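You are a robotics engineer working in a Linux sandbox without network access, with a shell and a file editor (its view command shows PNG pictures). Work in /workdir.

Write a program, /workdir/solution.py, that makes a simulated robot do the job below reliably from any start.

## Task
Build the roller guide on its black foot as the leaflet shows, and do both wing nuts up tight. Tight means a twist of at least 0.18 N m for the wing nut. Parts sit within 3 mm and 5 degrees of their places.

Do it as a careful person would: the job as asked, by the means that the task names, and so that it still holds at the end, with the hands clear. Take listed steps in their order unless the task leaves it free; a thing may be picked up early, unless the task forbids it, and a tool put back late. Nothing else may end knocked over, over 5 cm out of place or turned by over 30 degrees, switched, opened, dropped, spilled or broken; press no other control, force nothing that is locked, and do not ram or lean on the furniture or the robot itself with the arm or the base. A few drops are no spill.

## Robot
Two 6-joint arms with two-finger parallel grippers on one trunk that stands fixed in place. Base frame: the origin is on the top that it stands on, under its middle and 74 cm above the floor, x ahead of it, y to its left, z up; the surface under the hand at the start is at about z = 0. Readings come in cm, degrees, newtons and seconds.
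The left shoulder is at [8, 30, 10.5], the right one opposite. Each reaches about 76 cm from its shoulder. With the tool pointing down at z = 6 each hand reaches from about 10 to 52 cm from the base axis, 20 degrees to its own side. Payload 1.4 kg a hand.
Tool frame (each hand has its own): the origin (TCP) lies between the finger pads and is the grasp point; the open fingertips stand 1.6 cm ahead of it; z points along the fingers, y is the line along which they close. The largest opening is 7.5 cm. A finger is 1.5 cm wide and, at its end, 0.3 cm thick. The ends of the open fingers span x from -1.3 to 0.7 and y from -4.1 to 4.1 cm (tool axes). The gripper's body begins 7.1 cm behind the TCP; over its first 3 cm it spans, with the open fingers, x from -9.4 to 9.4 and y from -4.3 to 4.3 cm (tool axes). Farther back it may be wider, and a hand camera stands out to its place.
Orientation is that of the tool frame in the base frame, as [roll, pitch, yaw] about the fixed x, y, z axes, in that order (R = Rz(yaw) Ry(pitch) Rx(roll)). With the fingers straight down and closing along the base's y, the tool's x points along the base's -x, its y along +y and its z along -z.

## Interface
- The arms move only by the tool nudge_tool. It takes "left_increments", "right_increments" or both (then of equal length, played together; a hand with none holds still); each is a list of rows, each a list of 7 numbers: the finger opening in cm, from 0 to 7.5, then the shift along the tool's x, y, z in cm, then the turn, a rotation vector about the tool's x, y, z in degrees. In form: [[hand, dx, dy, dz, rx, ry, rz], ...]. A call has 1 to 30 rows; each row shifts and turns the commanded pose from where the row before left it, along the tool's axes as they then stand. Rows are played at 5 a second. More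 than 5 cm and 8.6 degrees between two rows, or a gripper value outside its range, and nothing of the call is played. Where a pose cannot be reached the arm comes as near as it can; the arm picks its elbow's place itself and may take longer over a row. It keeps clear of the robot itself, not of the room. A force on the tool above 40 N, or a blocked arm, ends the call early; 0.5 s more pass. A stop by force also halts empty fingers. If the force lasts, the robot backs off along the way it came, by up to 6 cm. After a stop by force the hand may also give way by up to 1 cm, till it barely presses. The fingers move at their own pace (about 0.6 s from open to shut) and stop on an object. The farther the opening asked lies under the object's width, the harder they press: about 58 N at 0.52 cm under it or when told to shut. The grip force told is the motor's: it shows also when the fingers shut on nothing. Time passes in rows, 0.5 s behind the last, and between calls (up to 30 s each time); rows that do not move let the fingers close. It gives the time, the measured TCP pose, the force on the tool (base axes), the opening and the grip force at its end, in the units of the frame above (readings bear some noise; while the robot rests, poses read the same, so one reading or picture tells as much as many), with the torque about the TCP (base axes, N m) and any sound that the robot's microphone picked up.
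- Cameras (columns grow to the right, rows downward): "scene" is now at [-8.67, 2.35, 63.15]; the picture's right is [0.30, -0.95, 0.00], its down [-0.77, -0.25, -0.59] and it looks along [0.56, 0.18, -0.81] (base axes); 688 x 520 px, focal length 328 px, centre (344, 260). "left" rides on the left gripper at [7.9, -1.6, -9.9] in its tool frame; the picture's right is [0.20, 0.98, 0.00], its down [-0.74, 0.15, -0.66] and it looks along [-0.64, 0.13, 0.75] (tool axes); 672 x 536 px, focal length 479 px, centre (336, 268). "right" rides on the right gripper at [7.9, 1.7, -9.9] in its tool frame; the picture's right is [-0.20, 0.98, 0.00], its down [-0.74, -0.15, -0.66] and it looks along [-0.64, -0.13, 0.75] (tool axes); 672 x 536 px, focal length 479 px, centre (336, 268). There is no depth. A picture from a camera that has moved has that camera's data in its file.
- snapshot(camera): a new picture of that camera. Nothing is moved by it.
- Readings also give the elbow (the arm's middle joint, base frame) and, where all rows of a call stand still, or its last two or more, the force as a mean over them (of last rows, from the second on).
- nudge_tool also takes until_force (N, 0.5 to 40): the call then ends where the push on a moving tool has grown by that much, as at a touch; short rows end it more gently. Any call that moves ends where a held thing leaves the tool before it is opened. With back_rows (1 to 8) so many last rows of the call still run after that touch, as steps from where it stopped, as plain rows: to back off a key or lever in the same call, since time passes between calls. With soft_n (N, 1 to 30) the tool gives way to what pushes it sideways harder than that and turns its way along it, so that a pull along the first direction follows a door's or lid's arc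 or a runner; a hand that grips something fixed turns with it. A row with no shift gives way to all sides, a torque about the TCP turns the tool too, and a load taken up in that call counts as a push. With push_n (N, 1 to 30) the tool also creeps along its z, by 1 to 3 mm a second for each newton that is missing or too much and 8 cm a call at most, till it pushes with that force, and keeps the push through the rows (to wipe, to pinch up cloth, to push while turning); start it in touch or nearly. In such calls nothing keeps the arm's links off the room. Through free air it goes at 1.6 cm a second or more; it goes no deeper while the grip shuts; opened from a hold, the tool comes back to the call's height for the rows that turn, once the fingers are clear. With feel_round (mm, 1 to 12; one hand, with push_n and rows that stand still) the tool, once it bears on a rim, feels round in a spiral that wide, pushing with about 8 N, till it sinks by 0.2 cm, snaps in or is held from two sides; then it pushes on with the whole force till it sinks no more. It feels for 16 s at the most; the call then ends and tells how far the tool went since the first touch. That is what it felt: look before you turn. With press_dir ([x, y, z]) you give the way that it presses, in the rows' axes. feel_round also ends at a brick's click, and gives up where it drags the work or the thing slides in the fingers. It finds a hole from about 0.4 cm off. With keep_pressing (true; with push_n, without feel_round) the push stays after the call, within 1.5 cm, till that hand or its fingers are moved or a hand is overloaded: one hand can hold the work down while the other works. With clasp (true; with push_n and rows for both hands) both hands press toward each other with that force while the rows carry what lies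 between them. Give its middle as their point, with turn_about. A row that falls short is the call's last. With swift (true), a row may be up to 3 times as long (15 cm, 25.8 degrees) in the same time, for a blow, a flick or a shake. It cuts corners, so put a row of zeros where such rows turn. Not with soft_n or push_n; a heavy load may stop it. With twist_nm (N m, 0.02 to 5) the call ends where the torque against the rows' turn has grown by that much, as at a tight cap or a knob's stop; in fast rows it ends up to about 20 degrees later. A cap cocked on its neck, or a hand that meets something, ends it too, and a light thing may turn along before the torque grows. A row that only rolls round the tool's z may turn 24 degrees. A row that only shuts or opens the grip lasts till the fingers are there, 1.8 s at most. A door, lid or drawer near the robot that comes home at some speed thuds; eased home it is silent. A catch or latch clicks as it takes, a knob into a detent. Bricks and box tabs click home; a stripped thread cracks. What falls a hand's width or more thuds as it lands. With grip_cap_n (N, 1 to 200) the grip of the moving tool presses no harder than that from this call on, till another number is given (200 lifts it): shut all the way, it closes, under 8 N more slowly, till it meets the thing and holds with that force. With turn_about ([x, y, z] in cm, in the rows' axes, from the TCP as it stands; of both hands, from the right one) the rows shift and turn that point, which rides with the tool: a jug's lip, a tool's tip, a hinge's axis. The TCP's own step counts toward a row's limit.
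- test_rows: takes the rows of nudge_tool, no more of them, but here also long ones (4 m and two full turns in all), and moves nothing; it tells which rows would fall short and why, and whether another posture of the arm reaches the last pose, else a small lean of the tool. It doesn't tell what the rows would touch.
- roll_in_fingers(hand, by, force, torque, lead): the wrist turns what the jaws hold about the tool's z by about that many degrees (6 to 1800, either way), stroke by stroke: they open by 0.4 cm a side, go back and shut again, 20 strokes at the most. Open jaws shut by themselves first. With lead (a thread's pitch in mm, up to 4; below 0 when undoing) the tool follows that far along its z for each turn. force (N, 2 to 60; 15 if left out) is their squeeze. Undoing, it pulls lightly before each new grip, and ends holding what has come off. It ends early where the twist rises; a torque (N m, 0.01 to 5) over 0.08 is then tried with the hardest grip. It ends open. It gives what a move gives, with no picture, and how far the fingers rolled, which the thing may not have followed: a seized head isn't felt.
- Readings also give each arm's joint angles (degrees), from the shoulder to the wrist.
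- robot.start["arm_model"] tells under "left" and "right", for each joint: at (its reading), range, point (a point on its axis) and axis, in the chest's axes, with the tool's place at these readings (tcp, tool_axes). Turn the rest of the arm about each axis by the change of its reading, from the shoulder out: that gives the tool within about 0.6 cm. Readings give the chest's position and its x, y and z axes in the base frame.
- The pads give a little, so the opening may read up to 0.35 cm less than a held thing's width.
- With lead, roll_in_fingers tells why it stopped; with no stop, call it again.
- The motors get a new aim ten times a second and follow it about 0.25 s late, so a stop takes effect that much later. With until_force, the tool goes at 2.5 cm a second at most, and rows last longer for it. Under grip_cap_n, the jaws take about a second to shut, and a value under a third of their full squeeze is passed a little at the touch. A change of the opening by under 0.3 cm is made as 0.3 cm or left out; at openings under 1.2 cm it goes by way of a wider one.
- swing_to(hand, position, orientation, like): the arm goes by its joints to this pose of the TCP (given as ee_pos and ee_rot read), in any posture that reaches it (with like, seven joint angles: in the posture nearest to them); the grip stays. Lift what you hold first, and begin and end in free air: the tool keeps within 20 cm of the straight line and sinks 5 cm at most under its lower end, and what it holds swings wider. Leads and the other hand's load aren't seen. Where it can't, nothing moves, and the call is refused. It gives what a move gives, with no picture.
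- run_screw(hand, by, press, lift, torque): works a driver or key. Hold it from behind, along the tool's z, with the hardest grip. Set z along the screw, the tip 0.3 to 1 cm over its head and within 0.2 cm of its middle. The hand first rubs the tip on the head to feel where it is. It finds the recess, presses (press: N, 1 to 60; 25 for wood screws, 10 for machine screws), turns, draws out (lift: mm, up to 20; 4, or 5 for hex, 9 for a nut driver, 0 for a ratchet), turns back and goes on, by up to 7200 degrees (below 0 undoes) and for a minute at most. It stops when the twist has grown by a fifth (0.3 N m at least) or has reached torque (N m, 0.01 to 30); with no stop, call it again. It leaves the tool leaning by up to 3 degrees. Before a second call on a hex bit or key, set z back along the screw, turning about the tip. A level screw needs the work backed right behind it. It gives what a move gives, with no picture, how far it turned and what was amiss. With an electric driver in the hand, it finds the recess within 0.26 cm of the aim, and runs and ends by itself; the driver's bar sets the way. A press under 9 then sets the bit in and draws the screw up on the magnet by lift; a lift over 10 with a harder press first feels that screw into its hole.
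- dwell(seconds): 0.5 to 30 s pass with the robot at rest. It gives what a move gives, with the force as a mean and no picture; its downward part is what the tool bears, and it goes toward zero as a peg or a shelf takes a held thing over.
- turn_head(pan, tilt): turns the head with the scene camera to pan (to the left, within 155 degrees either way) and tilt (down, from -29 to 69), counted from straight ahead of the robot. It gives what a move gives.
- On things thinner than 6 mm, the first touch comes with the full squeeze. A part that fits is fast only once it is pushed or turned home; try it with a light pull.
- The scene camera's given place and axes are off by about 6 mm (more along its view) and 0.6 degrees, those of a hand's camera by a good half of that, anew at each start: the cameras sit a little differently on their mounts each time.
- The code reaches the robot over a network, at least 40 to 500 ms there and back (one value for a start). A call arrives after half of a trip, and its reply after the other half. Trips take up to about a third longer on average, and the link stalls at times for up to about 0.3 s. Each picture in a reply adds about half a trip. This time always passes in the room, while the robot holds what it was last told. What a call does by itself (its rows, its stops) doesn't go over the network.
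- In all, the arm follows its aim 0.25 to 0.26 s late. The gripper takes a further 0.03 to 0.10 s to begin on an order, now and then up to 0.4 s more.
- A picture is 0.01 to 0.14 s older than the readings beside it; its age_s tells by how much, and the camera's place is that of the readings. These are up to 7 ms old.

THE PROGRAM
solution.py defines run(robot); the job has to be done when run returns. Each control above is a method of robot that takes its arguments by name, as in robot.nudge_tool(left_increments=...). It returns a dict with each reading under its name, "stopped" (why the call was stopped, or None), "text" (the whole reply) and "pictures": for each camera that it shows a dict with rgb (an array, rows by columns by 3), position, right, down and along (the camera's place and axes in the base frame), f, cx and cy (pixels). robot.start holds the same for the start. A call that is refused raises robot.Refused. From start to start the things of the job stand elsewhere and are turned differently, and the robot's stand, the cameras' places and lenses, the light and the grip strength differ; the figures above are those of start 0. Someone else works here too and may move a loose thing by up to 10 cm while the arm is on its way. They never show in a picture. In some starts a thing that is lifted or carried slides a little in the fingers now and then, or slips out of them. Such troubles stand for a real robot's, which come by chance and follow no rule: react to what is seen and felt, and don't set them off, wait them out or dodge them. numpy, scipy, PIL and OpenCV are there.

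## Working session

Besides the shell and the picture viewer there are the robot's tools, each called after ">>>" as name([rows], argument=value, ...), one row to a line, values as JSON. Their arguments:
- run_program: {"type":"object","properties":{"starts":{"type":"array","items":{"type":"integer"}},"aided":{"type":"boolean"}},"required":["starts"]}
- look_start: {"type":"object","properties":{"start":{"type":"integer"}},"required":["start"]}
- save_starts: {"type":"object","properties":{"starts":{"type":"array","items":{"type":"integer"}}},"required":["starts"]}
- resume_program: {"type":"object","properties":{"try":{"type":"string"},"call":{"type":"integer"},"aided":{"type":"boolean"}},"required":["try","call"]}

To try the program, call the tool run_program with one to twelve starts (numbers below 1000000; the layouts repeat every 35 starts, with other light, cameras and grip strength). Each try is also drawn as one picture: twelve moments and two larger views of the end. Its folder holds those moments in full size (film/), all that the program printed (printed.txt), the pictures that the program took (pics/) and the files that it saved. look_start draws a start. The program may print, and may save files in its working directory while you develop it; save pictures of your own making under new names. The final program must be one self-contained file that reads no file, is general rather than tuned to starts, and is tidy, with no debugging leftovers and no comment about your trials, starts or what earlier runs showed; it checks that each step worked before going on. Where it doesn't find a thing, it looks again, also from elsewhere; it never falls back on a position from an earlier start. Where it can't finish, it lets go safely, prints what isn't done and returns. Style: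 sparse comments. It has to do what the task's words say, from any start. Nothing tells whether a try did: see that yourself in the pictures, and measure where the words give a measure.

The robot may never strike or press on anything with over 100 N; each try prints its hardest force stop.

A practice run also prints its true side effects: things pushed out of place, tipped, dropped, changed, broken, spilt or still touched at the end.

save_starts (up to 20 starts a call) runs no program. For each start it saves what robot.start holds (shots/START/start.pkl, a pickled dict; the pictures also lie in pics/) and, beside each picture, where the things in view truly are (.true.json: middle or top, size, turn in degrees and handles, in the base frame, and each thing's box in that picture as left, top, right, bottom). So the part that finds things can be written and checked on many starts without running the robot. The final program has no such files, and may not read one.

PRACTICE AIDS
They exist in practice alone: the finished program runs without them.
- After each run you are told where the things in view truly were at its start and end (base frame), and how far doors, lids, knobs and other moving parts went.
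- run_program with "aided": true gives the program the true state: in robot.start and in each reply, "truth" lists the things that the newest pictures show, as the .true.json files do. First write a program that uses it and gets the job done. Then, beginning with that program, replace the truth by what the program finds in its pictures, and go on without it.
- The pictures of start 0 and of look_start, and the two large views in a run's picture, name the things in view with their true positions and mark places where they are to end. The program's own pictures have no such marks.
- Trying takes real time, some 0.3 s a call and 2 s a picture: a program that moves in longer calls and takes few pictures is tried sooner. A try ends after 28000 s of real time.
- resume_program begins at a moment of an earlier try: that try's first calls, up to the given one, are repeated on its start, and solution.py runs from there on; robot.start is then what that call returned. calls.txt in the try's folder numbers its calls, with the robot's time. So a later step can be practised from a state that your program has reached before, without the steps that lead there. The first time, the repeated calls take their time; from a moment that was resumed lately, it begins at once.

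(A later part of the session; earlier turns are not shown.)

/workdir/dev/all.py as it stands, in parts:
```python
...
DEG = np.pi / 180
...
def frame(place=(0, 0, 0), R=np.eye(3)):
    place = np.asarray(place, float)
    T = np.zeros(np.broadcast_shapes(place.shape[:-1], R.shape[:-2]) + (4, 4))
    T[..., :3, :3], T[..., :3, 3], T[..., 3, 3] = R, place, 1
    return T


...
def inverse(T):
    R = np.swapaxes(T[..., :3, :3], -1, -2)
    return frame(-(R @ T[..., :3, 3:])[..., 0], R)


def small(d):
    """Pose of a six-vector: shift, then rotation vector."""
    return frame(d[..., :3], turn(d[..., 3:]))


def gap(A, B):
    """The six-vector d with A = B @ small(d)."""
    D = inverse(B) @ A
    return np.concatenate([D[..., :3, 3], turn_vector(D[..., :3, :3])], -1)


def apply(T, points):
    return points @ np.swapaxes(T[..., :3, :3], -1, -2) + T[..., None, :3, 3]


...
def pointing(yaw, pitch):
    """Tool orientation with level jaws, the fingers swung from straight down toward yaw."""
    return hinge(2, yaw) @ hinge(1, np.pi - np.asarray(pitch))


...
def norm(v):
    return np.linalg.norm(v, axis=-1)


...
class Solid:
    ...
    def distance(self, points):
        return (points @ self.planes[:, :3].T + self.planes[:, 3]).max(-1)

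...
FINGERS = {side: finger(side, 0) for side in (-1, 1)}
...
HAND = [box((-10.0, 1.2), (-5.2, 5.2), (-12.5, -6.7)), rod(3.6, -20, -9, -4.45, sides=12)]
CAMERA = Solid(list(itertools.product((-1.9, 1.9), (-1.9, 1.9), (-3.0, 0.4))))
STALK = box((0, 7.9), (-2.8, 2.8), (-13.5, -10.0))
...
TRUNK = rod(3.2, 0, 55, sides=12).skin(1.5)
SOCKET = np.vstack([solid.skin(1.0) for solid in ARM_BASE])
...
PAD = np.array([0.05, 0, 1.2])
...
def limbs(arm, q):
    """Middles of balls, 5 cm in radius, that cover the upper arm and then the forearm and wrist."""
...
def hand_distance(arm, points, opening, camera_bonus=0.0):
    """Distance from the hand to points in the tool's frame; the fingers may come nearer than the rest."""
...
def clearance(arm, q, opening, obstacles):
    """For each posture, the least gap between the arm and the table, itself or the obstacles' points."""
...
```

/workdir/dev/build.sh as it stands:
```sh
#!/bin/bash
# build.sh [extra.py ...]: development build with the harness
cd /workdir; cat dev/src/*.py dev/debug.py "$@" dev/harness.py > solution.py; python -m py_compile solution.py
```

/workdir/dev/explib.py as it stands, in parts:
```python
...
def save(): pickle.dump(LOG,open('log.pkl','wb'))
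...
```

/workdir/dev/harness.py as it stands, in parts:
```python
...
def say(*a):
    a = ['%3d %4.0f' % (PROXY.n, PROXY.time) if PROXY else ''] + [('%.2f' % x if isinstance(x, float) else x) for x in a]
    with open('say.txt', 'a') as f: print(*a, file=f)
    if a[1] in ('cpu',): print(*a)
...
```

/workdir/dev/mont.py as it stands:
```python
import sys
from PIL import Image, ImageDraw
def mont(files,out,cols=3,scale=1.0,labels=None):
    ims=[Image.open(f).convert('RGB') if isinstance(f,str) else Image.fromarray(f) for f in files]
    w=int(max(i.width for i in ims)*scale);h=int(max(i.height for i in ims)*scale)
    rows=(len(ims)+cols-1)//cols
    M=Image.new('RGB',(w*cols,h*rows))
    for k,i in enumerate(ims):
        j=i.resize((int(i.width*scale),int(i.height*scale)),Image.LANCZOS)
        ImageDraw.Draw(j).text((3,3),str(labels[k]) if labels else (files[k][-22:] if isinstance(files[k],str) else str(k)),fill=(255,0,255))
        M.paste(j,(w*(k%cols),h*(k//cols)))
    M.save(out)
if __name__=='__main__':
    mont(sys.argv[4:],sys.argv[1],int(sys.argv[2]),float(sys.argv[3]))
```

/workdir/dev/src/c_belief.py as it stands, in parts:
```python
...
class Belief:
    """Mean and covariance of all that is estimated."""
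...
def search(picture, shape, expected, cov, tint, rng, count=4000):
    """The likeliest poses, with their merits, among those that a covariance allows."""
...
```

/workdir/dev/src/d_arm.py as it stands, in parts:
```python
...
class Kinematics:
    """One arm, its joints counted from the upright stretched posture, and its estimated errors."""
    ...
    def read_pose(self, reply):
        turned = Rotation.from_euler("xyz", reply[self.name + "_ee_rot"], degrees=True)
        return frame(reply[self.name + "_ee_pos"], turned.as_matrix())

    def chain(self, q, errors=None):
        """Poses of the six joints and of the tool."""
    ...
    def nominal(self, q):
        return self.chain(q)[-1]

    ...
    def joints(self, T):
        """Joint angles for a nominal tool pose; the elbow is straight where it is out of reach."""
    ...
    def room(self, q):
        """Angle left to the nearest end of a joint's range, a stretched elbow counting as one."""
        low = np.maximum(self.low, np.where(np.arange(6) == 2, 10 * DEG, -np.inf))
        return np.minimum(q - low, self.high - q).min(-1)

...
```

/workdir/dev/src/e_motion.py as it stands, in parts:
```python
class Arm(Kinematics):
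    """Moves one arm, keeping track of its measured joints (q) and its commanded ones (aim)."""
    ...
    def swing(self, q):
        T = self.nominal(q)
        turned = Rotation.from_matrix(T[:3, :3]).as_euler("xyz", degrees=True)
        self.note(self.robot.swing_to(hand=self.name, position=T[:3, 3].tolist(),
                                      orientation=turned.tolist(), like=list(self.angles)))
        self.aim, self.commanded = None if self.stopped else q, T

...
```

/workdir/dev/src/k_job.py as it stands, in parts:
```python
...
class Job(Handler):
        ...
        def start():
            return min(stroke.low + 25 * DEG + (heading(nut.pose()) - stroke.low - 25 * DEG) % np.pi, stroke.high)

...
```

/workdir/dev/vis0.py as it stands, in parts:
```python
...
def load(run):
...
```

```bash
cd /workdir; grep -l test_rows dev/*.py runs/*/calls.txt | head; python - <<'E'
import pickle,glob
n=0
for f in sorted(glob.glob('/workdir/runs/0[01]*/log.pkl')):
    try: L=pickle.load(open(f,'rb'))
    except Exception as e: continue
    T=[d for d in L if isinstance(d,dict) and d.get('call')=='test_rows']
    if T: print(f,len(T)); [print('   ',{k:v for k,v in d.items() if k not in('kw','truth')}) for d in T[:60:20]]
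E
cat dev/x7.py; cat dev/x6.py
```

```text
dev/x3.py
dev/x7.py
runs/004_start2/calls.txt
runs/010_start29/calls.txt
runs/019_start9/calls.txt
/workdir/runs/010_start29/log.pkl 240
    {'stopped': None, 'text': "left hand would fall short: row 16, 17, 18, 19, 20, 21, 22, 23, 24, 25, 26, 27, 28 (row 16: the arm would meet the robot's body; short by 0.9 cm and 0.0 degrees; no clear posture reaches the last pose from here)", 'left hand would fall short': "row 16, 17, 18, 19, 20, 21, 22, 23, 24, 25, 26, 27, 28 (row 16: the arm would meet the robot's body; short by 0.9 cm and 0.0 degrees; no clear posture reaches the last pose from here)", 'pictures': {}, 'call': 'test_rows', 'n': 5}
    {'stopped': None, 'text': "left hand would fall short: row 19, 20, 21, 22 (row 19: the arm would meet the robot's body; short by 0.8 cm and 0.0 degrees; no clear posture reaches the last pose from here)", 'left hand would fall short': "row 19, 20, 21, 22 (row 19: the arm would meet the robot's body; short by 0.8 cm and 0.0 degrees; no clear posture reaches the last pose from here)", 'pictures': {}, 'call': 'test_rows', 'n': 25}
    {'stopped': None, 'text': "left hand would fall short: row 20 (row 20: the arm would meet the robot's body; short by 1.0 cm and 0.0 degrees; no clear posture reaches the last pose from here)", 'left hand would fall short': "row 20 (row 20: the arm would meet the robot's body; short by 1.0 cm and 0.0 degrees; no clear posture reaches the last pose from here)", 'pictures': {}, 'call': 'test_rows', 'n': 45}
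/workdir/runs/019_start9/log.pkl 33
    {'stopped': None, 'text': "left hand would fall short: row 2, 3, 6, 7, 8, 9, 10, 11, 12, 13, 14, 15, 16, 17, 18, 19, 20, 21, 22, 23, 24 (row 2: the arm would meet the robot's body; short by 0.9 cm and 5.0 degrees; no clear posture reaches the last pose from here; it does with the tool turned by [3.0, 15.0, 0.0] degrees about the base axes)", 'left hand would fall short': "row 2, 3, 6, 7, 8, 9, 10, 11, 12, 13, 14, 15, 16, 17, 18, 19, 20, 21, 22, 23, 24 (row 2: the arm would meet the robot's body; short by 0.9 cm and 5.0 degrees; no clear posture reaches the last pose from here; it does with the tool turned by [3.0, 15.0, 0.0] degrees about the base axes)", 'pictures': {}, 'call': 'test_rows', 'n': 2}
    {'stopped': None, 'text': 'every row is in reach', 'every row is in reach': '', 'pictures': {}, 'call': 'test_rows', 'n': 22}
import re
def run(robot):
    B=Belief();a=Arm(robot,'left',B);a.swing(a.q-5*DEG*np.eye(6)[1]);q0=a.aim
    for az,z in((-30,6.75),(-70,6.75),(0,1.0)):
      for r in (12,14,15,16,17,18,19,20,21,22,24):
        place=np.array([6+r*np.cos(az*DEG),30+r*np.sin(az*DEG),z]);yaws=(az+np.arange(-110,111,10))*DEG
        Q=a.joints(frame(place)@pointing(yaws,0)@frame(-PAD));P=a.nominal(np.vstack([q0,(q0+Q[0])/2,Q]))
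        rows=np.c_[np.full(len(P)-1,5),gap(P[1:],P[:-1])/([1]*3+[DEG]*3)]
        t=robot.test_rows(left_increments=rows.tolist())['text'];m=re.search(r'short: row ([\d, ]+)',t);bad=[int(x)-2 for x in re.findall(r'\d+',m[1])] if m else []
        d=hand_distance(a,apply(inverse(a.nominal(Q)),limbs(a,Q)[:,:5]),5)
        print(az,z,r,''.join('x' if k in bad else '.' for k in range(len(Q))),d.min(0).round(1))
HIGH = np.array([0, -25, 65, 100, 0, 0]) * DEG
PARKED = np.array([115, 10, 60, 90, 0, 0]) * DEG
def run(robot):
    B=Belief();arms=[Arm(robot,h,B) for h in('left','right')]
    for a in arms:
        p=PARKED*(np.sign(a.base[1]),1,1,1,1,1)
        a.follow(np.array([np.r_[a.q[0],HIGH[1:]],np.r_[p[0],HIGH[1:]],p]))
        if norm(a.q-p)>4*DEG:say(a.name,a.q/DEG)
    for pan in(45,0,-45):
        robot.turn_head(pan=pan,tilt=55);robot.snapshot(camera='scene')
```

```bash
cd /workdir/dev; cat > t40.py <<'E'
from lib import *
def terms(arm,q,op):
    T=arm.nominal(q); balls=limbs(arm,q); P=apply(inverse(T),balls[:7])
    out={}
    out['cam']=CAMERA.distance(apply(inverse(arm.nominal_mount),P)); out['stalk']=STALK.distance(P)
    out['plate']=HAND[0].distance(P); out['motor']=HAND[1].distance(P)
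    m=P.copy(); m[:,1]=abs(m[:,1])-op/2; out['fing']=np.min([s.distance(m) for s in FINGERS[1]],0)
    own=apply(inverse(T),SOCKET+arm.base*(1,1,0)); tr=apply(inverse(T),TRUNK)
    return {k:(round(v.min(),1),int(v.argmin())) for k,v in out.items()},'socket %.1f trunk %.1f armtrunk %.1f'%(hand_distance(arm,own,op).min(),hand_distance(arm,tr,op).min(),KDTree(TRUNK).query(balls)[0].min())
for s,ns in ((21,(224,230,235)),(10,(550,552)),(17,(576,590,605)),(32,(235,)),(33,(232,))):
    L=pickle.load(open(f'/workdir/runs/022_start{s}/log.pkl','rb')); h='right' if s==10 else 'left'
    st=dict(L[0]); st['pictures']={h:dict(L[0]['pictures'][h],rgb=np.zeros((40,40,3)))}
    a=Kinematics(st,h,Belief())
    for n in ns:
        q=a.joints(a.read_pose(L[n])); print(s,n,(q/DEG).round(),L[n][h+'_ee_pos'],'w',L[n][h+'_width'],*terms(a,q,L[n][h+'_width']))
E
python t40.py; awk '$1>=222 && $1<=240' ../runs/022_start32/say.txt | cut -c1-160;  awk '$1>=538 && $1<=552' ../runs/022_start10/say.txt | cut -c1-160
```

```text
21 224 [-79.  -6. 130.  95. -36.  43.] [19.06, 26.68, 9.71] w 1.25 {'cam': (np.float64(9.2), 1), 'stalk': (np.float64(7.5), 0), 'plate': (np.float64(5.1), 0), 'motor': (np.float64(6.6), 0), 'fing': (np.float64(5.8), 2)} socket 2.7 trunk 6.8 armtrunk 11.1
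21 230 [-78.  -6. 130.  94. -36.  45.] [19.13, 26.67, 9.49] w 1.25 {'cam': (np.float64(9.4), 1), 'stalk': (np.float64(7.5), 0), 'plate': (np.float64(5.1), 0), 'motor': (np.float64(6.6), 0), 'fing': (np.float64(5.9), 2)} socket 2.7 trunk 6.8 armtrunk 11.2
21 235 [-66. -25. 136.  33.   4.   3.] [15.32, 6.75, 3.31] w 1.25 {'cam': (np.float64(8.2), 0), 'stalk': (np.float64(6.5), 0), 'plate': (np.float64(12.3), 1), 'motor': (np.float64(12.7), 3), 'fing': (np.float64(13.7), 0)} socket 4.4 trunk 7.9 armtrunk 14.8
10 550 [119. -16. 111.  74.   0.  63.] [-8.41, -12.21, 9.82] w 2.86 {'cam': (np.float64(18.5), 0), 'stalk': (np.float64(16.8), 0), 'plate': (np.float64(14.4), 0), 'motor': (np.float64(18.1), 0), 'fing': (np.float64(11.1), 2)} socket 12.2 trunk 1.7 armtrunk 6.6
10 552 [119. -16. 111.  74.   0.  63.] [-8.41, -12.21, 9.71] w 2.86 {'cam': (np.float64(18.5), 0), 'stalk': (np.float64(16.8), 0), 'plate': (np.float64(14.4), 0), 'motor': (np.float64(18.1), 0), 'fing': (np.float64(11.1), 2)} socket 12.2 trunk 1.5 armtrunk 6.6
17 576 [-58. -19. 116.  79.   1.   2.] [14.03, 16.74, 8.03] w 1.19 {'cam': (np.float64(3.2), 2), 'stalk': (np.float64(6.6), 1), 'plate': (np.float64(12.1), 0), 'motor': (np.float64(13.8), 0), 'fing': (np.float64(12.7), 0)} socket 5.0 trunk 10.2 armtrunk 18.1
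17 590 [-58. -19. 117.  79.   1.   1.] [14.06, 16.69, 7.96] w 3.08 {'cam': (np.float64(3.3), 2), 'stalk': (np.float64(6.5), 0), 'plate': (np.float64(12.1), 0), 'motor': (np.float64(13.7), 0), 'fing': (np.float64(12.7), 0)} socket 4.9 trunk 9.8 armtrunk 18.2
17 605 [-58. -19. 116.  79.   1.   1.] [14.12, 16.61, 8.1] w 1.13 {'cam': (np.float64(3.3), 2), 'stalk': (np.float64(6.6), 0), 'plate': (np.float64(12.2), 0), 'motor': (np.float64(13.8), 0), 'fing': (np.float64(12.8), 0)} socket 5.0 trunk 10.4 armtrunk 18.2
32 235 [  0. -16. 110.  50.  -4. -10.] [36.5, 30.68, 12.31] w 1.27 {'cam': (np.float64(10.4), 0), 'stalk': (np.float64(12.7), 2), 'plate': (np.float64(17.9), 3), 'motor': (np.float64(17.5), 5), 'fing': (np.float64(19.8), 2)} socket 8.2 trunk 19.0 armtrunk 26.8
33 232 [-51.  33. 105.  89. -77.  52.] [35.31, 20.92, 10.58] w 1.27 {'cam': (np.float64(11.2), 6), 'stalk': (np.float64(12.2), 6), 'plate': (np.float64(12.2), 5), 'motor': (np.float64(18.6), 3), 'fing': (np.float64(10.9), 4)} socket 10.0 trunk 14.2 armtrunk 20.5
223  467    see foot 0.94/796/2.7 [ 0.2  0.3  0.   0.   0.  -0.1] 
223  467    see bush 0.91/144/1.0 [ 0.1  0.5  0.1  0.   0.2 -0. ] 
223  467 TRUE bush [-3.55 -0.04  3.3 ] tilt 0 yaw -47.0 foot [36.9, 30.7] -33.00
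223  467 plan bush [61.382 16.383  1.4  ] left cost 2.1 tilt 35 goal [36.097 30.614  3.999]
225  472    see board 0.86/769/2.3 [-4.6  0.9  0.   0.1 -0.1  0. ] DRIFT 0.25
225  472    see stand 0.82/523/3.5 [ 0.7 -0.3 -0.   0.  -0.2  0.1] 
225  472    see bush 0.92/254/1.1 [-5.8 -1.9  0.  -0.  -0.   0. ] 
225  472 replan left cost 1.5 tilt 30 goal [36.147 30.596  3.999]
227  476    see bush 0.90/264/2.5 [ 3.6  3.2  0.   0.   0.  -0. ] DRIFT 0.25
227  476 at grasp [ 7.379 -0.696  2.645]
229  480    see bush 0.85/273/3.8 [ 0.6  0.2  0.   0.   0.  -0.3] 
229  480 at grasp [2.292 1.857 4.989]
231  482    see bush 0.79/273/5.8 [-0.2 -0.8  0.   0.   0.  -0.3] 
231  482 at grasp [2.926 1.55  5.03 ]
232  484 shut 1.27 [ 6.28 -1.85  0.68]
234  487    see bush 0.91/90/1.3 [-1.3 -0.1  0.2  0.1 -0.5 -0. ] 
234  487 in hand [-0.095  0.435  5.945 -0.118 -1.338 -0.311]
235  492 STOP stopped in row 13 (left hand): the arm was blocked; the commanded pose is now the measured
235  492 SETBACK the left arm was stopped: stopped in row 13 (left hand): the arm was blocked; the commanded pose is now the measured one
239  497    see bush 0.93/90/0.5 [-0.2 -0.1  0.1 -0.1  0.2  0. ] 
239  497    see foot 0.94/950/2.6 [ 0.5 -0.1  0.   0.   0.   0. ] 
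239  497    see axle 0.88/211/0.2 [-0.  -0.   0.   0.   0.1  0. ] 
239  497    miss [ 0.3  0.1 75.4 -0.8 -0.1]
543  930    see foot 0.87/359/2.3 [ 0.4 -0.3 -0.  -0.   0.  -0.2] 
543  930    tight 0.12 0.13 0.26 0.35 0.58 (0.2) [ 0.7  3.  16.4]
546  934 plan nut [ -8.07  -11.603   0.85 ] right cost 6.3 tilt 0 goal [14.923  6.788  6.109]
550  952 SETBACK the right arm was stopped: right hand out of reach, approached as far as the arm can
550  952 plan nut [ -8.07  -11.603   0.85 ] right cost 6.5 tilt 0 goal [14.923  6.788  6.109]
552  954 SETBACK the right arm was stopped: right hand out of reach, approached as far as the arm can
552  954 plan nut [ -8.07  -11.603   0.85 ] right cost 7.3 tilt 0 goal [14.923  6.788  6.109]
```

```bash
cd /workdir/dev; cat > x8.py <<'E'
import re, pickle, time as _t
def run(robot):
    B=Belief(); arms=[Arm(robot,h,B) for h in('left','right')]
    rng=np.random.default_rng(int(robot.start['left_ee_pos'][0]*100)); out=[]
    for a in arms:
        a.swing(np.array([0,-10,80,75,0,0])*DEG)
    t0=_t.time()
    for it in range(4000):
        if len(out)>=450 or _t.time()-t0>600: break
        a=arms[int(rng.random()<0.25)]; sg=np.sign(a.base[1]); q0=a.aim
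        z=rng.choice([1,3,6.5,9,14,20])+rng.uniform(0,1.5); pitch=rng.choice([0,0,rng.uniform(0,60)])*DEG; yaw=rng.uniform(-180,180)*DEG if pitch else rng.uniform(-115,115)*DEG
        if rng.random()<0.55:
            az=np.full(26,rng.uniform(-75,40)*DEG*sg); r=np.linspace(30,6,26)+rng.uniform(0,1)+22*np.sin(pitch)*max(np.cos(yaw),0)*np.linspace(1,.6,26)
        elif rng.random()<0.6:
            r=np.full(26,rng.uniform(19,46)); az=sg*(np.linspace(-50,-105,26)+rng.uniform(0,2))*DEG
        else:
            r=np.linspace(16,38,26)+rng.uniform(0,1); az=np.full(26,sg*rng.uniform(-150,-60)*DEG)
        place=np.c_[6+r*np.cos(az),a.base[1]+r*np.sin(az),np.full(26,z)]
        T=frame(place)@pointing(az+yaw,np.full(26,pitch))@frame(-PAD); Q=a.joints(T)
        ok=(a.room(Q)>2*DEG)&(norm(gap(a.nominal(Q),T))<.01)
        if not ok.any(): continue
        i=ok.argmax(); n=np.argmin(np.r_[ok[i:],False])
        if n<8: continue
        Q=Q[i:i+n]; op=float(rng.choice([1.2,3,5,7.5]))
        ob=np.vstack([TRUNK,SOCKET+a.base*(1,1,0)])
        if clearance(a,Q[-1:],op,ob)[0]>3.5 and clearance(a,Q[::3],op,ob).min()>3.5 or clearance(a,Q[:1],op,ob)[0]<1.5: continue
        up=np.r_[Q[0,0],np.array([-25,78,90,0,0])*DEG]
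        P=a.nominal(np.vstack([q0,(q0+up)/2,up,(up+Q[0])/2,Q]))
        rows=np.c_[np.full(len(P)-1,op),gap(P[1:],P[:-1])/([1]*3+[DEG]*3)]
        try: t=robot.test_rows(**{a.name+'_increments':rows.round(2).tolist()})['text']
        except robot.Refused as e: say('refused',str(e)[:80]); continue
        C=[P[0]]
        for row in rows.round(2): C.append(C[-1]@small(row[1:]*np.repeat([1,DEG],3)))
        out.append(dict(hand=a.name,op=op,Q=a.joints(np.array(C[4:])),text=t))
    pickle.dump(out,open('guard.pkl','wb')); print(len(out),_t.time()-t0)
E
./build.sh dev/x8.py
```

```text
(no output)
```

>>> run_program(starts=[9,2,5,6], aided=true)

```text
start 9: the program ran to its end; ended at 117 s after 452 calls; force stops 0; side effects: none; picture: runs/023_start9/film.png
truly, at the start (base frame, cm): guide foot middle [27.7, 2.5, 3.4], turned 144.0 degrees; steel axle middle [41.6, 38.9, 3.1], turned -86.0 degrees; thrust washer middle [25.9, 36.0, 1.9], turned -90.0 degrees; bronze bush middle [42.1, 17.9, 1.4], turned 68.0 degrees; guide roller middle [12.3, 10.1, 1.3], turned -177.0 degrees; steel axle middle [41.9, 34.4, 3.1], turned -86.0 degrees; thrust washer middle [25.9, 31.0, 1.9], turned -90.0 degrees; bronze bush middle [42.4, 9.2, 1.4], turned -174.0 degrees; guide roller middle [38.4, -29.2, 1.3], turned -146.0 degrees; steel axle middle [42.3, 29.9, 3.1], turned -86.0 degrees; thrust washer middle [25.8, 26.0, 1.9], turned -90.0 degrees; bronze bush middle [32.2, 19.2, 1.4], turned 103.0 degrees; guide roller middle [29.4, -14.8, 1.3], turned 137.0 degrees; top rail middle [35.0, -42.6, 0.6], turned -161.0 degrees; spacer middle [42.1, -14.9, 1.6], turned 78.0 degrees; spacer middle [46.5, 2.2, 1.6], turned -126.0 degrees
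truly, at the end (base frame, cm): guide foot middle [27.7, 2.5, 3.4], turned 144.0 degrees; steel axle middle [41.6, 38.9, 3.1], turned -86.0 degrees; thrust washer middle [25.9, 36.0, 1.9], turned -90.0 degrees; bronze bush middle [42.1, 17.9, 1.4], turned 68.0 degrees; guide roller middle [12.3, 10.1, 1.3], turned -177.0 degrees; steel axle middle [41.9, 34.4, 3.1], turned -86.0 degrees; thrust washer middle [25.9, 31.0, 1.9], turned -90.0 degrees; bronze bush middle [42.4, 9.2, 1.4], turned -174.0 degrees; guide roller middle [38.4, -29.2, 1.3], turned -146.0 degrees; steel axle middle [42.3, 29.9, 3.1], turned -86.0 degrees; thrust washer middle [25.8, 26.0, 1.9], turned -90.0 degrees; bronze bush middle [32.2, 19.2, 1.4], turned 103.0 degrees; guide roller middle [29.4, -14.8, 1.3], turned 137.0 degrees; top rail middle [35.0, -42.6, 0.6], turned -161.0 degrees; spacer middle [42.1, -14.9, 1.6], turned 78.0 degrees; spacer middle [46.5, 2.2, 1.6], turned -126.0 degrees
450 299.31807684898376
452    3 cpu 3.09

start 2: the program ran to its end; ended at 35 s after 452 calls; force stops 0; side effects: none; picture: runs/023_start2/film.png
truly, at the start (base frame, cm): guide foot middle [38.6, 12.3, 3.4], turned 84.0 degrees; steel axle middle [48.6, 37.2, 3.1], turned -104.0 degrees; bronze bush middle [49.0, 11.5, 1.4], turned -98.0 degrees; guide roller middle [46.8, -36.0, 1.3], turned -10.0 degrees; steel axle middle [47.5, 32.8, 3.1], turned -104.0 degrees; thrust washer middle [29.0, 38.4, 1.9], turned -119.0 degrees; bronze bush middle [20.1, 21.4, 1.4], turned 117.0 degrees; guide roller middle [29.4, -14.2, 1.3], turned 95.0 degrees; steel axle middle [46.5, 28.5, 3.1], turned -104.0 degrees; thrust washer middle [26.5, 34.1, 1.9], turned -119.0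 degrees; bronze bush middle [21.7, 1.0, 1.4], turned 59.0 degrees; guide roller middle [13.3, -15.0, 1.3], turned -101.0 degrees; top rail middle [34.7, -23.2, 0.6], turned -166.0 degrees; spacer middle [27.6, -1.4, 1.6], turned 27.0 degrees; spacer middle [24.8, 9.3, 1.6], turned 15.0 degrees; wing nut middle [32.0, -32.7, 0.9], turned 0.0 degrees
truly, at the end (base frame, cm): guide foot middle [38.6, 12.3, 3.4], turned 84.0 degrees; steel axle middle [48.6, 37.2, 3.1], turned -104.0 degrees; thrust washer middle [31.4, 42.8, 1.9], turned -119.0 degrees; bronze bush middle [49.0, 11.5, 1.4], turned -98.0 degrees; guide roller middle [46.8, -36.0, 1.3], turned -10.0 degrees; steel axle middle [47.5, 32.8, 3.1], turned -104.0 degrees; thrust washer middle [29.0, 38.4, 1.9], turned -119.0 degrees; bronze bush middle [20.1, 21.4, 1.4], turned 117.0 degrees; guide roller middle [29.4, -14.2, 1.3], turned 95.0 degrees; steel axle middle [46.5, 28.5, 3.1], turned -104.0 degrees; thrust washer middle [26.5, 34.1, 1.9], turned -119.0 degrees; bronze bush middle [21.7, 1.0, 1.4], turned 59.0 degrees; guide roller middle [13.3, -15.0, 1.3], turned -101.0 degrees; top rail middle [34.7, -23.2, 0.6], turned -166.0 degrees; spacer middle [27.6, -1.4, 1.6], turned 27.0 degrees; spacer middle [24.8, 9.3, 1.6], turned 15.0 degrees
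450 231.43273282051086
452    2 cpu 3.01

start 5: the program ran to its end; ended at 51 s after 452 calls; force stops 0; side effects: none; picture: runs/023_start5/film.png
truly, at the start (base frame, cm): guide foot middle [26.7, 16.8, 3.4], turned 74.0 degrees; guide roller middle [24.7, -2.8, 1.3], turned 36.0 degrees; steel axle middle [43.8, 44.6, 3.1], turned -69.0 degrees; thrust washer middle [26.4, 36.0, 1.9], turned -87.0 degrees; bronze bush middle [45.8, 19.3, 1.4], turned 0.0 degrees; guide roller middle [22.6, -10.0, 1.3], turned 40.0 degrees; steel axle middle [45.4, 40.4, 3.1], turned -69.0 degrees; thrust washer middle [26.6, 31.0, 1.9], turned -87.0 degrees; bronze bush middle [44.7, 12.6, 1.4], turned 59.0 degrees; guide roller middle [41.7, -10.4, 1.3], turned 10.0 degrees; top rail middle [51.4, -22.1, 0.6], turned -133.0 degrees; spacer middle [49.1, 7.6, 1.6], turned -64.0 degrees; spacer middle [46.1, -7.1, 1.6], turned 128.0 degrees; wing nut middle [49.6, 12.6, 0.9], turned -80.0 degrees; wing nut middle [37.3, 5.6, 0.9], turned -92.0 degrees; bush board middle [29.4, 36.1, 1.0], turned -87.0 degrees
truly, at the end (base frame, cm): guide foot middle [26.7, 16.8, 3.4], turned 74.0 degrees; thrust washer middle [26.2, 41.0, 1.9], turned -87.0 degrees; guide roller middle [24.7, -2.8, 1.3], turned 36.0 degrees; steel axle middle [43.8, 44.6, 3.1], turned -69.0 degrees; thrust washer middle [26.4, 36.0, 1.9], turned -87.0 degrees; bronze bush middle [45.8, 19.3, 1.4], turned 0.0 degrees; guide roller middle [22.6, -10.0, 1.3], turned 40.0 degrees; steel axle middle [45.4, 40.4, 3.1], turned -69.0 degrees; thrust washer middle [26.6, 31.0, 1.9], turned -87.0 degrees; bronze bush middle [44.7, 12.6, 1.4], turned 59.0 degrees; guide roller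 middle [41.7, -10.4, 1.3], turned 10.0 degrees; top rail middle [51.4, -22.1, 0.6], turned -133.0 degrees; spacer middle [49.1, 7.6, 1.6], turned -64.0 degrees; spacer middle [46.1, -7.1, 1.6], turned 128.0 degrees; wing nut middle [49.6, 12.6, 0.9], turned -80.0 degrees; wing nut middle [37.3, 5.6, 0.9], turned -92.0 degrees
450 242.96600770950317
452    2 cpu 3.06

start 6: the program ran to its end; ended at 26 s after 452 calls; force stops 0; side effects: none; picture: runs/023_start6/film.png
truly, at the start (base frame, cm): guide foot middle [31.6, 19.5, 3.4], turned 98.0 degrees; steel axle middle [49.2, 43.0, 3.1], turned -113.0 degrees; guide roller middle [44.2, -20.6, 1.3], turned 167.0 degrees; steel axle middle [47.4, 38.9, 3.1], turned -113.0 degrees; thrust washer middle [30.6, 43.3, 1.9], turned -79.0 degrees; bronze bush middle [34.1, 6.8, 1.4], turned -73.0 degrees; guide roller middle [35.9, -19.9, 1.3], turned 103.0 degrees; steel axle middle [45.6, 34.8, 3.1], turned -113.0 degrees; thrust washer middle [31.5, 38.4, 1.9], turned -79.0 degrees; bronze bush middle [52.3, 21.1, 1.4], turned 88.0 degrees; guide roller middle [28.4, 0.0, 1.3], turned 92.0 degrees; top rail middle [46.9, 2.3, 0.6], turned -71.0 degrees; spacer middle [17.3, -25.7, 1.6], turned 64.0 degrees; spacer middle [13.3, 10.7, 1.6], turned 54.0 degrees; wing nut middle [7.4, 13.7, 0.9], turned 126.0 degrees; wing nut middle [20.3, -21.2, 0.9], turned 143.0 degrees
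truly, at the end (base frame, cm): guide foot middle [31.6, 19.5, 3.4], turned 98.0 degrees; steel axle middle [49.2, 43.0, 3.1], turned -113.0 degrees; thrust washer middle [29.6, 48.2, 1.9], turned -79.0 degrees; bronze bush middle [23.8, 51.3, 1.4], turned -16.0 degrees; guide roller middle [44.2, -20.6, 1.3], turned 167.0 degrees; steel axle middle [47.4, 38.9, 3.1], turned -113.0 degrees; thrust washer middle [30.6, 43.3, 1.9], turned -79.0 degrees; bronze bush middle [34.1, 6.8, 1.4], turned -73.0 degrees; guide roller middle [35.9, -19.9, 1.3], turned 103.0 degrees; steel axle middle [45.6, 34.8, 3.1], turned -113.0 degrees; thrust washer middle [31.5, 38.4, 1.9], turned -79.0 degrees; bronze bush middle [52.3, 21.1, 1.4], turned 88.0 degrees; guide roller middle [28.4, 0.0, 1.3], turned 92.0 degrees; top rail middle [46.9, 2.3, 0.6], turned -71.0 degrees; spacer middle [17.3, -25.7, 1.6], turned 64.0 degrees; spacer middle [13.3, 10.7, 1.6], turned 54.0 degrees
450 218.70834255218506
452    2 cpu 3.02
```

```bash
cd /workdir/dev; cat > t41.py <<'E'
from lib import *
import re,collections
st=start(9); A={h:Kinematics(st,h,Belief()) for h in('left','right')}
def data():
    free,hit,why=[],[],collections.Counter()
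    for f in sorted(glob.glob('/workdir/runs/023_*/guard.pkl')):
        for d in pickle.load(open(f,'rb')):
            t=d['text']; Q=d['Q']; m=re.search(r'short: row ([\d, ]+)\(row (\d+): ([^;]*); short by ([\d.]+) cm and ([\d.]+)',t)
            if not m: why['none' if 'every' in t else t[:80]]+=1; k=len(Q); bad=[]
            else:
                bad=[int(x)-4 for x in re.findall(r'\d+',m[1])]; k=bad[0]; why[(m[3],k<=0)]+=1
                if k<=0: continue
                if 'meet' in m[3]: hit.append((d['hand'],d['op'],Q[k],Q[k-1],float(m[4]),float(m[5])))
            free+=[(d['hand'],d['op'],q) for q in Q[max(k-6,0):k]]
    return free,hit,why
def terms(arm,q,op):
    T=arm.nominal(q); balls=limbs(arm,q); I=inverse(T); P=apply(I,balls[:,:7]); out={}
    def parts(name,P):
        m=P.copy(); m[...,1]=abs(m[...,1])-op[:,None]/2
        out[name+'cam']=CAMERA.distance(apply(inverse(arm.nominal_mount),P)).min(1); out[name+'stalk']=STALK.distance(P).min(1)
        out[name+'plate']=HAND[0].distance(P).min(1); out[name+'motor']=HAND[1].distance(P).min(1)
        out[name+'fing']=np.min([s.distance(m) for s in FINGERS[1]],0).min(1)
    parts('u',P); parts('b',apply(I,np.outer(np.linspace(0,10,6),Z)+arm.base*(1,1,0))); parts('t',apply(I,np.outer(np.linspace(0,50,26),Z)))
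    out['limbt']=norm(balls[...,:2]).min(1)
    return out
if __name__=='__main__':
    free,hit,why=data(); print(why,len(free),len(hit))
    def table(S):
        R=[terms(A[h],np.array([s[2] for s in S if s[0]==h]),np.array([s[1] for s in S if s[0]==h])) for h in A]
        return {k:np.concatenate([r[k] for r in R]) for k in R[0]}
    F,H=table(free),table(hit)
    lo={k:np.percentile(F[k],0.2) for k in F}
    rel=np.array([H[k]-lo[k] for k in F]); win=rel.argmin(0)
    for i,k in enumerate(F): print('%-7s free min %.1f p.2 %.1f | wins %d'%(k,F[k].min(),lo[k],(win==i).sum()), np.percentile(H[k][win==i],[5,25,50,75,95,100]).round(1) if (win==i).any() else '')
E
python t41.py
```

```text
Counter({("the arm would meet the robot's body", False): 1447, 'none': 342, ('the arm would meet the other arm', False): 8, ("the arm would meet the robot's body", True): 3}) 10755 1455
ucam    free min 1.6 p.2 1.9 | wins 169 [1.5 1.8 2.  2.4 3.1 6.8]
ustalk  free min 0.9 p.2 1.9 | wins 16 [0.8 0.9 1.1 1.5 2.2 2.9]
uplate  free min 2.0 p.2 3.7 | wins 95 [2.6 3.3 3.8 4.3 5.  5.7]
umotor  free min 6.3 p.2 6.9 | wins 204 [ 6.4  6.9  7.4  7.9  8.6 10.1]
ufing   free min 2.8 p.2 3.5 | wins 125 [2.6 3.2 3.6 4.1 4.5 5.6]
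bcam    free min 3.1 p.2 3.8 | wins 92 [3.2 3.5 3.9 4.3 5.3 6.1]
bstalk  free min 2.4 p.2 3.3 | wins 18 [2.  2.4 2.6 3.6 4.2 4.9]
bplate  free min 3.6 p.2 5.0 | wins 43 [4.5 4.8 5.1 5.3 5.7 7.3]
bmotor  free min 7.9 p.2 8.5 | wins 123 [ 7.5  7.9  8.3  9.2  9.7 10.2]
bfing   free min 3.3 p.2 4.7 | wins 26 [3.4 3.9 4.2 4.6 5.  5.2]
tcam    free min -1.4 p.2 -1.0 | wins 72 [-1.1 -0.5  0.4  2.1  5.3  6.7]
tstalk  free min -1.7 p.2 -1.1 | wins 69 [-1.4 -1.  -0.6  0.3  3.1  7.6]
tplate  free min -2.8 p.2 -1.5 | wins 34 [-2.6 -2.  -1.4 -0.6  0.1  0.3]
tmotor  free min -2.3 p.2 -0.2 | wins 14 [-2.4 -2.  -1.5 -0.8  2.9  5.6]
tfing   free min -0.7 p.2 -0.1 | wins 284 [-0.2  0.9  1.9  3.2  4.6  8.2]
limbt   free min 0.2 p.2 0.8 | wins 71 [ 1.3  2.1  3.   4.1  8.2 11.6]
```

```bash
cd /workdir/dev; cat > t42.py <<'E'
from t41 import *
from scipy.optimize import minimize
free,hit,why=data()
def pack(S,i=2):
    out=[]
    for h in A:
        q=np.array([s[i] for s in S if s[0]==h]); op=np.array([s[1] for s in S if s[0]==h]); out.append((A[h],q,op))
    return out
def tab(P):
    R=[terms(*p) for p in P]; return {k:np.concatenate([r[k] for r in R]) for k in R[0]}
PH=pack(hit); H=tab(PH); PF=pack(free); F=tab(PF)
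own=[k for k in F if k[0] in 'ub']; lo={k:np.percentile(F[k],0.2) for k in own}
far=np.min([H[k]-lo[k] for k in own],0)>2.5
print('trunk hits',far.sum())
def pts(P):
    out=[]
    for a,q,op in P:
        T=a.nominal(q); out.append(dict(T=T,balls=limbs(a,q),op=op,cam=(T@a.nominal_mount)[:,:3,3],q=q,left=np.full(len(q),a.name=='left')))
    return {k:np.concatenate([o[k] for o in out]) for k in out[0]}
DH,DF=pts(PH),pts(PF)
pickle.dump((DH,DF,far,H,F),open('/tmp/g.pkl','wb'))
import PIL.ImageDraw as D
im=Image.new('RGB',(1400,700),'white'); d=D.Draw(im)
for k,(i,j) in enumerate(((0,1),(0,2))):
    f=lambda p:(350+700*k+p[i]*14,(350-p[j]*14) if j==1 else 650-p[j]*14)
    for Dd,sel,c in ((DF,np.ones(len(DF['T']),bool),(170,200,255)),(DH,far,(255,0,0))):
        for z,x in ((0,0),(-9,-4.45),(-16.6,-4.45)):
            for p in apply(Dd['T'][sel],np.array([(x,0,z)]))[:,0]:
                if k==0 or abs(p[1])<5: u=f(p); d.ellipse([u[0]-1.5,u[1]-1.5,u[0]+1.5,u[1]+1.5],fill=c)
    u=f(np.zeros(3)); d.ellipse([u[0]-5,u[1]-5,u[0]+5,u[1]+5],outline='black')
im.save('/tmp/g.png')
E
python t42.py
```

```text
trunk hits 552
```

View /tmp/g.png

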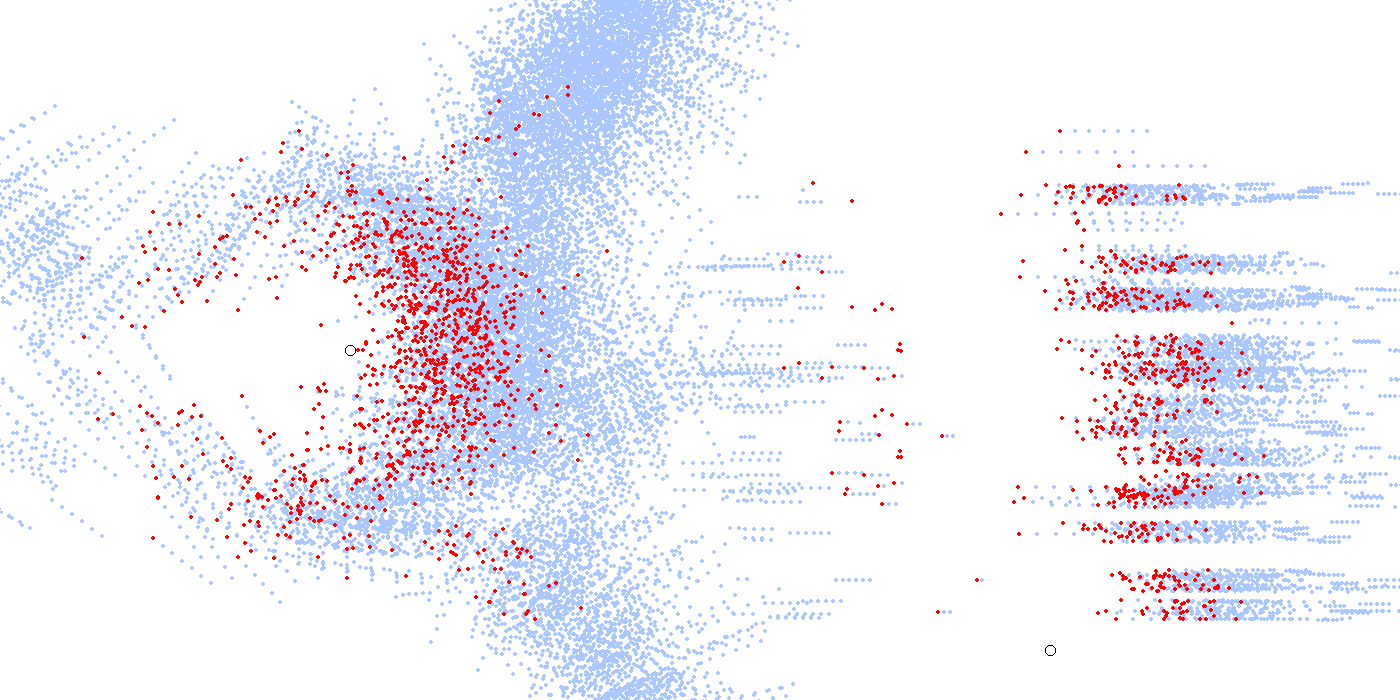

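```bash
cd /workdir/dev; cat > t43.py <<'E'
from t41 import *
from scipy.optimize import least_squares
free,hit,why=data()
rng=np.random.default_rng(0)
S=[(h,op,q,-1) for h,op,q,p,*_ in hit]+[(h,op,p,1) for h,op,q,p,*_ in hit]+[(*free[i],1) for i in rng.choice(len(free),1500)]
a=A['left']; M=np.array([-1,1,1,1,-1,-1])
Q=np.array([s[2]*(M if s[0]=='right' else 1) for s in S]); OP=np.array([s[1] for s in S]); Yy=np.array([s[3] for s in S])
C=a.chain(Q); T=C[6]
def seg(P,a,b):
    a,b=a[...,None,:],b[...,None,:]; d=b-a; t=np.clip(((P-a)*d).sum(-1)/(d*d).sum(-1),0,1); return norm(P-a-t[...,None]*d)
H0=np.array([(0,0,0,1.5),(-1.5,0,-3,3),(-4.4,0,-8,5),(-4.4,0,-12,4.5),(-4.4,0,-16.6,4.5),(-8,0,-8,3),(-1,3,-8,3),(-1,-3,-8,3),(-7,3,-8,3),(-7,-3,-8,3),(7.9,-1.7,-10.5,2.5),(4,-1,-12,2)],float)
F0=np.array([(0,3.5,0,1.),(-2,4.5,-4,2)])
W0=np.array([(0,0,0,4.),(-5,0,0,4)])
B0=np.array([0,0,0,-10,0,40,3.5, 0,0,0,8,3.5, 0,0,4.0, 0,3,0,26,3.0, 4,4,0.])
x0=np.r_[H0.ravel(),F0.ravel(),W0.ravel(),B0]
def gaps(x,detail=False):
    H=x[:48].reshape(-1,4); F=x[48:56].reshape(-1,4); W=x[56:64].reshape(-1,4); B=x[64:]
    Fp=np.concatenate([(F[None,:,:3]+np.multiply.outer(B[22]*(OP-7.5)/2,Y)[:,None])*(1,s,1) for s in(1,-1)],1)
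    P=np.concatenate([apply(T,H[:,:3]),apply(T,Fp),apply(C[4],W[:,:3])],1); R=np.r_[H[:,3],F[:,3],F[:,3],W[:,3]]
    sh,el=C[1][:,:3,3],C[2][:,:3,3]; up=C[1]
    base=a.base*(1,1,0)
    g=[seg(P,B[0:3]*(1,0,1),B[3:6]*(1,0,1))-B[6], seg(P,base+B[7]*X+B[9]*Z,base+B[8]*X+B[10]*Z)-B[11],
       norm(P-apply(up,np.array([(B[12],0,B[13])])))-B[14],
       seg(P,apply(up,np.array([(B[15],0,B[16])]))[:,0],apply(up,np.array([(B[17],0,B[18])]))[:,0])-B[19]]
    G=(np.stack(g,1)-R).reshape(len(P),-1)
    fore=el[:,None]+np.linspace(0,1,7)[:,None]*(C[3][:,:3,3]-el)[:,None]
    f=seg(fore,B[0:3]*(1,0,1),B[3:6]*(1,0,1))-B[6]
    G=np.c_[G,f[:,:6].min(1)-B[20],f[:,6]-B[21]]
    return G if detail else G.min(1)
def res(x,soft):
    G=gaps(x,True); m=G.min(1); g=m-soft*np.log(np.exp(-(G-m[:,None])/soft).sum(1))
    return np.r_[np.logaddexp(0,-Yy*g/.15)*.15,0.05*(x-x0)]
if __name__=='__main__':
    x=x0
    for soft in (.3,.1):
        x=least_squares(res,x,args=(soft,),loss='soft_l1',f_scale=.3,max_nfev=25).x
        g=gaps(x); print(soft,'hit gap',np.percentile(g[Yy<0],[1,10,50,90,97,99,100]).round(2),'free',np.percentile(g[Yy>0],[0,1,3,10]).round(2),flush=True)
    print(x[:64].reshape(-1,4).round(1),x[64:].round(1)); pickle.dump(x,open('/tmp/gx.pkl','wb'))
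    w=gaps(x,True).argmin(1)[Yy<0]; print(np.bincount(w,minlength=74)[:72].reshape(4,-1),np.bincount(w,minlength=74)[72:])
E
export OMP_NUM_THREADS=1; time python t43.py
```

```text
0.3 hit gap [-1.52 -0.9  -0.34  0.26  0.93  5.95 10.59] free [-1.64 -0.55 -0.24  0.05]
0.1 hit gap [-1.6  -0.97 -0.39  0.2   0.76  5.92 10.64] free [-1.69 -0.62 -0.28  0.  ]
[[ -1.1  -1.5   1.7   1.7]
 [ -2.1  -0.1  -3.1   2.5]
 [ -3.3   1.3  -8.4   6.3]
 [ -4.1  -0.1 -12.    4.8]
 [ -4.   -0.5 -17.6   5.2]
 [ -7.6  -0.9  -7.6   3.6]
 [ -2.7   5.4  -4.6   3. ]
 [ -4.1  -4.8  -4.8   3.4]
 [ -7.8   5.2  -4.8   2.5]
 [ -8.3  -5.7  -7.    2.8]
 [  9.   -2.1 -10.7   2.6]
 [  3.   -1.9 -12.    1.4]
 [ -0.1   3.6  -0.1   2.6]
 [  0.6   5.8  -4.4   2.2]
 [  0.2  -0.1  -0.    4.1]
 [ -8.5  -1.4  -1.    3.3]] [  3.4  -0.    1.2 -12.8  -0.   38.2   1.2  -3.7  -3.8  -0.2   3.8   8.7  -1.6  -0.6   4.   -1.1   2.6  -5.1  25.5   4.    5.    4.   -0.1]
[[  5   0  14   0   7  34   7  47  43  72 109   5  16  18  42  68   0  19]
 [  0   0   0   0   0   0  10  12   0   2  27   0  16  33  14  39   0   0]
 [  0   0   3   0   0   0  63  41   0   1  27   0  89 101  66  68   0   0]
 [  0   0   0   0   0   0  26  11   0   1 211   0   0  27   0  19   0   0]] [34  8]
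real	1m43.705s
user	1m32.352s
sys	0m10.697s
```

```bash
cd /workdir/dev; cat > t44.py <<'E'
from t43 import *
import t43
x=pickle.load(open('/tmp/gx.pkl','rb')); g=gaps(x)
for i in np.flatnonzero((Yy<0)&(g>.9)): print(S[i][0],(Q[i]/DEG).round(),T[i,:3,3].round(),g[i].round(1),gaps(x,True)[i].argmin(),hit[i][4:])
rows=[]
for s in (0,2,3,4,9,10,15,17,21,28,32,33):
    L=pickle.load(open(f'/workdir/runs/022_start{s}/log.pkl','rb'))
    for d in L[1:]:
        for h in A:
            if h+'_increments' in d['kw'] and h+'_ee_pos' in d: rows.append((s,d['n'],A[h].joints(A[h].read_pose(d))*(M if h=='right' else 1),d[h+'_width'],any('out of reach' in k for k in d)))
t43.Q=np.array([r[2] for r in rows]); t43.OP=np.array([r[3] for r in rows]); t43.C=a.chain(t43.Q); t43.T=t43.C[6]
G=gaps(x,True); g=G.min(1)
for r,v,w in zip(rows,g,G.argmin(1)):
    if r[4] or v<-.2: print(r[0],r[1],(r[2]/DEG).round(),r[3],'STOP' if r[4] else 'free',v.round(1),divmod(w,18))
E
python t44.py | cut -c1-140
```

```text
left [-58. -46. 149.  25. -18. -14.] [22. 12.  5.] 2.0 28 (0.6, 0.0)
left [-97.  36.  64.  80.   0.  26.] [ 3. -8.  3.] 1.6 15 (0.7, 1.0)
left [ -84.   39.   60.   82.   -0. -107.] [  6. -15.   3.] 6.4 6 (1.5, 2.0)
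right [-84.  52.  31.  96.  -0. -29.] [  8. -14.   5.] 5.1 10 (1.3, 2.0)
left [ -93.   48.   39.   98.  -30. -100.] [  8. -16.   5.] 5.8 72 (1.5, 2.0)
left [-85.  50.  36.  94.  -0. -21.] [  8. -13.   5.] 4.2 10 (1.7, 2.0)
right [-98.  37.  64.  79.  -0. -42.] [-3. -9.  3.] 1.4 13 (0.4, 1.0)
left [-83.  40.  55.  85.  -0. -91.] [  7. -14.   4.] 6.7 13 (0.7, 1.0)
right [-85.  28.  79.  73.  -0.  -5.] [ 8. -4.  2.] 1.1 15 (0.3, 1.0)
left [-83.  36.  62.  77.  32.  80.] [  6. -14.   5.] 6.0 7 (1.9, 2.0)
left [-90.  27.  74.  80.  -0. -13.] [ 5. -4.  5.] 1.4 14 (1.6, 3.0)
left [-124.  -22.  131.   59.  -44.  -73.] [2. 9. 5.] 1.1 9 (0.8, 2.0)
right [-87.  42.  52.  86.  -0. -75.] [  4. -14.   5.] 5.4 13 (1.0, 1.0)
right [-85.  49.  39.  92.  -0. -33.] [  7. -13.   5.] 4.3 10 (1.1, 1.0)
left [ 74. -28. 138.  72.  46.  92.] [18. 40.  3.] 1.0 28 (0.4, 0.0)
left [-82.  56.  31.  93.   0.  -2.] [ 12. -14.   2.] 7.1 10 (1.7, 2.0)
left [-89.  31.  74.  76.   0.   7.] [ 7. -5.  3.] 1.0 15 (0.4, 1.0)
left [-88.  39.  59.  85.   6. 115.] [ 10. -14.   3.] 4.1 9 (0.5, 1.0)
left [-83.  41.  58.  81.  -0. -92.] [  7. -14.   3.] 6.5 13 (1.4, 2.0)
left [-86.  51.  32.  96.   0.  49.] [ 12. -14.   6.] 8.6 72 (1.0, 1.0)
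left [-88.  42.  55.  83.   0.  94.] [ 12. -15.   3.] 5.7 9 (1.6, 2.0)
left [-80.  50.  40.  90.  -0. -55.] [ 10. -15.   3.] 9.7 10 (0.9, 1.0)
right [-81. -16. 127.  69.   0.  49.] [12. 16.  3.] 1.1 33 (0.4, 0.0)
left [-82.  52.  33.  96.  -0. -41.] [  9. -15.   5.] 7.1 10 (0.7, 1.0)
left [-85.  52.  36.  92.   0.  40.] [ 13. -14.   3.] 8.8 72 (0.7, 1.0)
left [-84.  45.  50.  84.  -0. -41.] [  8. -13.   3.] 4.4 10 (1.4, 2.0)
left [-94.  41.  52.  88.   0.  82.] [  7. -14.   5.] 4.9 9 (0.8, 1.0)
left [-82.  59.  23.  98.   0.   5.] [ 13. -15.   3.] 9.1 10 (1.7, 2.0)
left [-82.  57.  26.  96.  -0. -11.] [ 11. -15.   4.] 6.6 10 (1.6, 2.0)
left [-84.  48.  45.  87.  -0. -33.] [  8. -13.   3.] 4.3 10 (1.7, 2.0)
left [-85.  52.  38.  89.   0.  37.] [ 12. -14.   2.] 8.7 72 (0.9, 1.0)
left [-61. -53. 143.  47. -39. -35.] [22. 18.  7.] 1.7 28 (1.2, 0.0)
left [-86.  43.  49.  88.  -0. -66.] [  5. -14.   5.] 6.6 13 (1.2, 2.0)
left [-84.  56.  28.  96.   0.   8.] [ 11. -14.   4.] 8.2 10 (0.3, 0.0)
left [-76. -16. 128.  68.  -0.  35.] [12. 16.  2.] 1.2 33 (0.4, 0.0)
left [-77. -22. 125.  78.  -0.  44.] [12. 18.  5.] 1.0 33 (0.8, 0.0)
left [-79.  50.  37.  93.  -0. -67.] [ 10. -16.   5.] 10.6 13 (0.4, 1.0)
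right [-90.  33.  72.  76.   0.  16.] [ 7. -6.  2.] 0.9 15 (0.6, 1.0)
right [-88.  42.  57.  81.  -0.  84.] [ 12. -14.   2.] 5.8 9 (1.5, 2.0)
10 550 [-119.  -16.  111.   74.   -0.  -63.] 2.86 STOP 0.8 (np.int64(0), np.int64(17))
10 552 [-119.  -16.  111.   74.   -0.  -63.] 2.86 STOP 0.6 (np.int64(0), np.int64(17))
10 554 [-120.  -16.  111.   74.   -0.  -63.] 2.86 STOP 0.7 (np.int64(0), np.int64(17))
10 567 [-120.  -16.  111.   74.   -0.  -64.] 2.86 STOP 0.9 (np.int64(0), np.int64(17))
10 569 [-120.  -16.  110.   75.   -0.  -64.] 2.86 STOP 0.9 (np.int64(0), np.int64(17))
17 576 [-58. -19. 116.  79.   1.   2.] 1.19 STOP 1.4 (np.int64(3), np.int64(10))
17 590 [-58. -19. 117.  79.   1.   1.] 3.08 STOP 1.4 (np.int64(3), np.int64(10))
17 605 [-58. -19. 116.  79.   1.   1.] 1.13 STOP 1.5 (np.int64(3), np.int64(10))
17 620 [-58. -19. 117.  79.   1.   1.] 3.08 STOP 1.4 (np.int64(3), np.int64(10))
17 634 [-58. -19. 117.  79.   1.   1.] 1.17 STOP 1.4 (np.int64(3), np.int64(10))
17 648 [-58. -19. 116.  79.   1.   1.] 3.08 STOP 1.4 (np.int64(3), np.int64(10))
21 222 [-79.  -7. 129.  97. -37.  43.] 1.25 free -0.9 (np.int64(1), np.int64(9))
21 224 [-79.  -6. 130.  95. -36.  43.] 1.25 STOP -1.4 (np.int64(1), np.int64(9))
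21 226 [-79. -60. 130.  94. -35.  44.] 1.25 free -0.8 (np.int64(2), np.int64(7))
21 228 [-79.  -7. 129.  96. -36.  44.] 1.25 free -1.2 (np.int64(1), np.int64(9))
21 230 [-78.  -6. 130.  94. -35.  45.] 1.25 STOP -1.4 (np.int64(1), np.int64(9))
21 232 [-77. -62. 131.  93. -34.  46.] 1.25 free -1.0 (np.int64(2), np.int64(7))
21 235 [-66. -25. 136.  33.   4.   3.] 1.25 STOP 2.1 (np.int64(1), np.int64(10))
```

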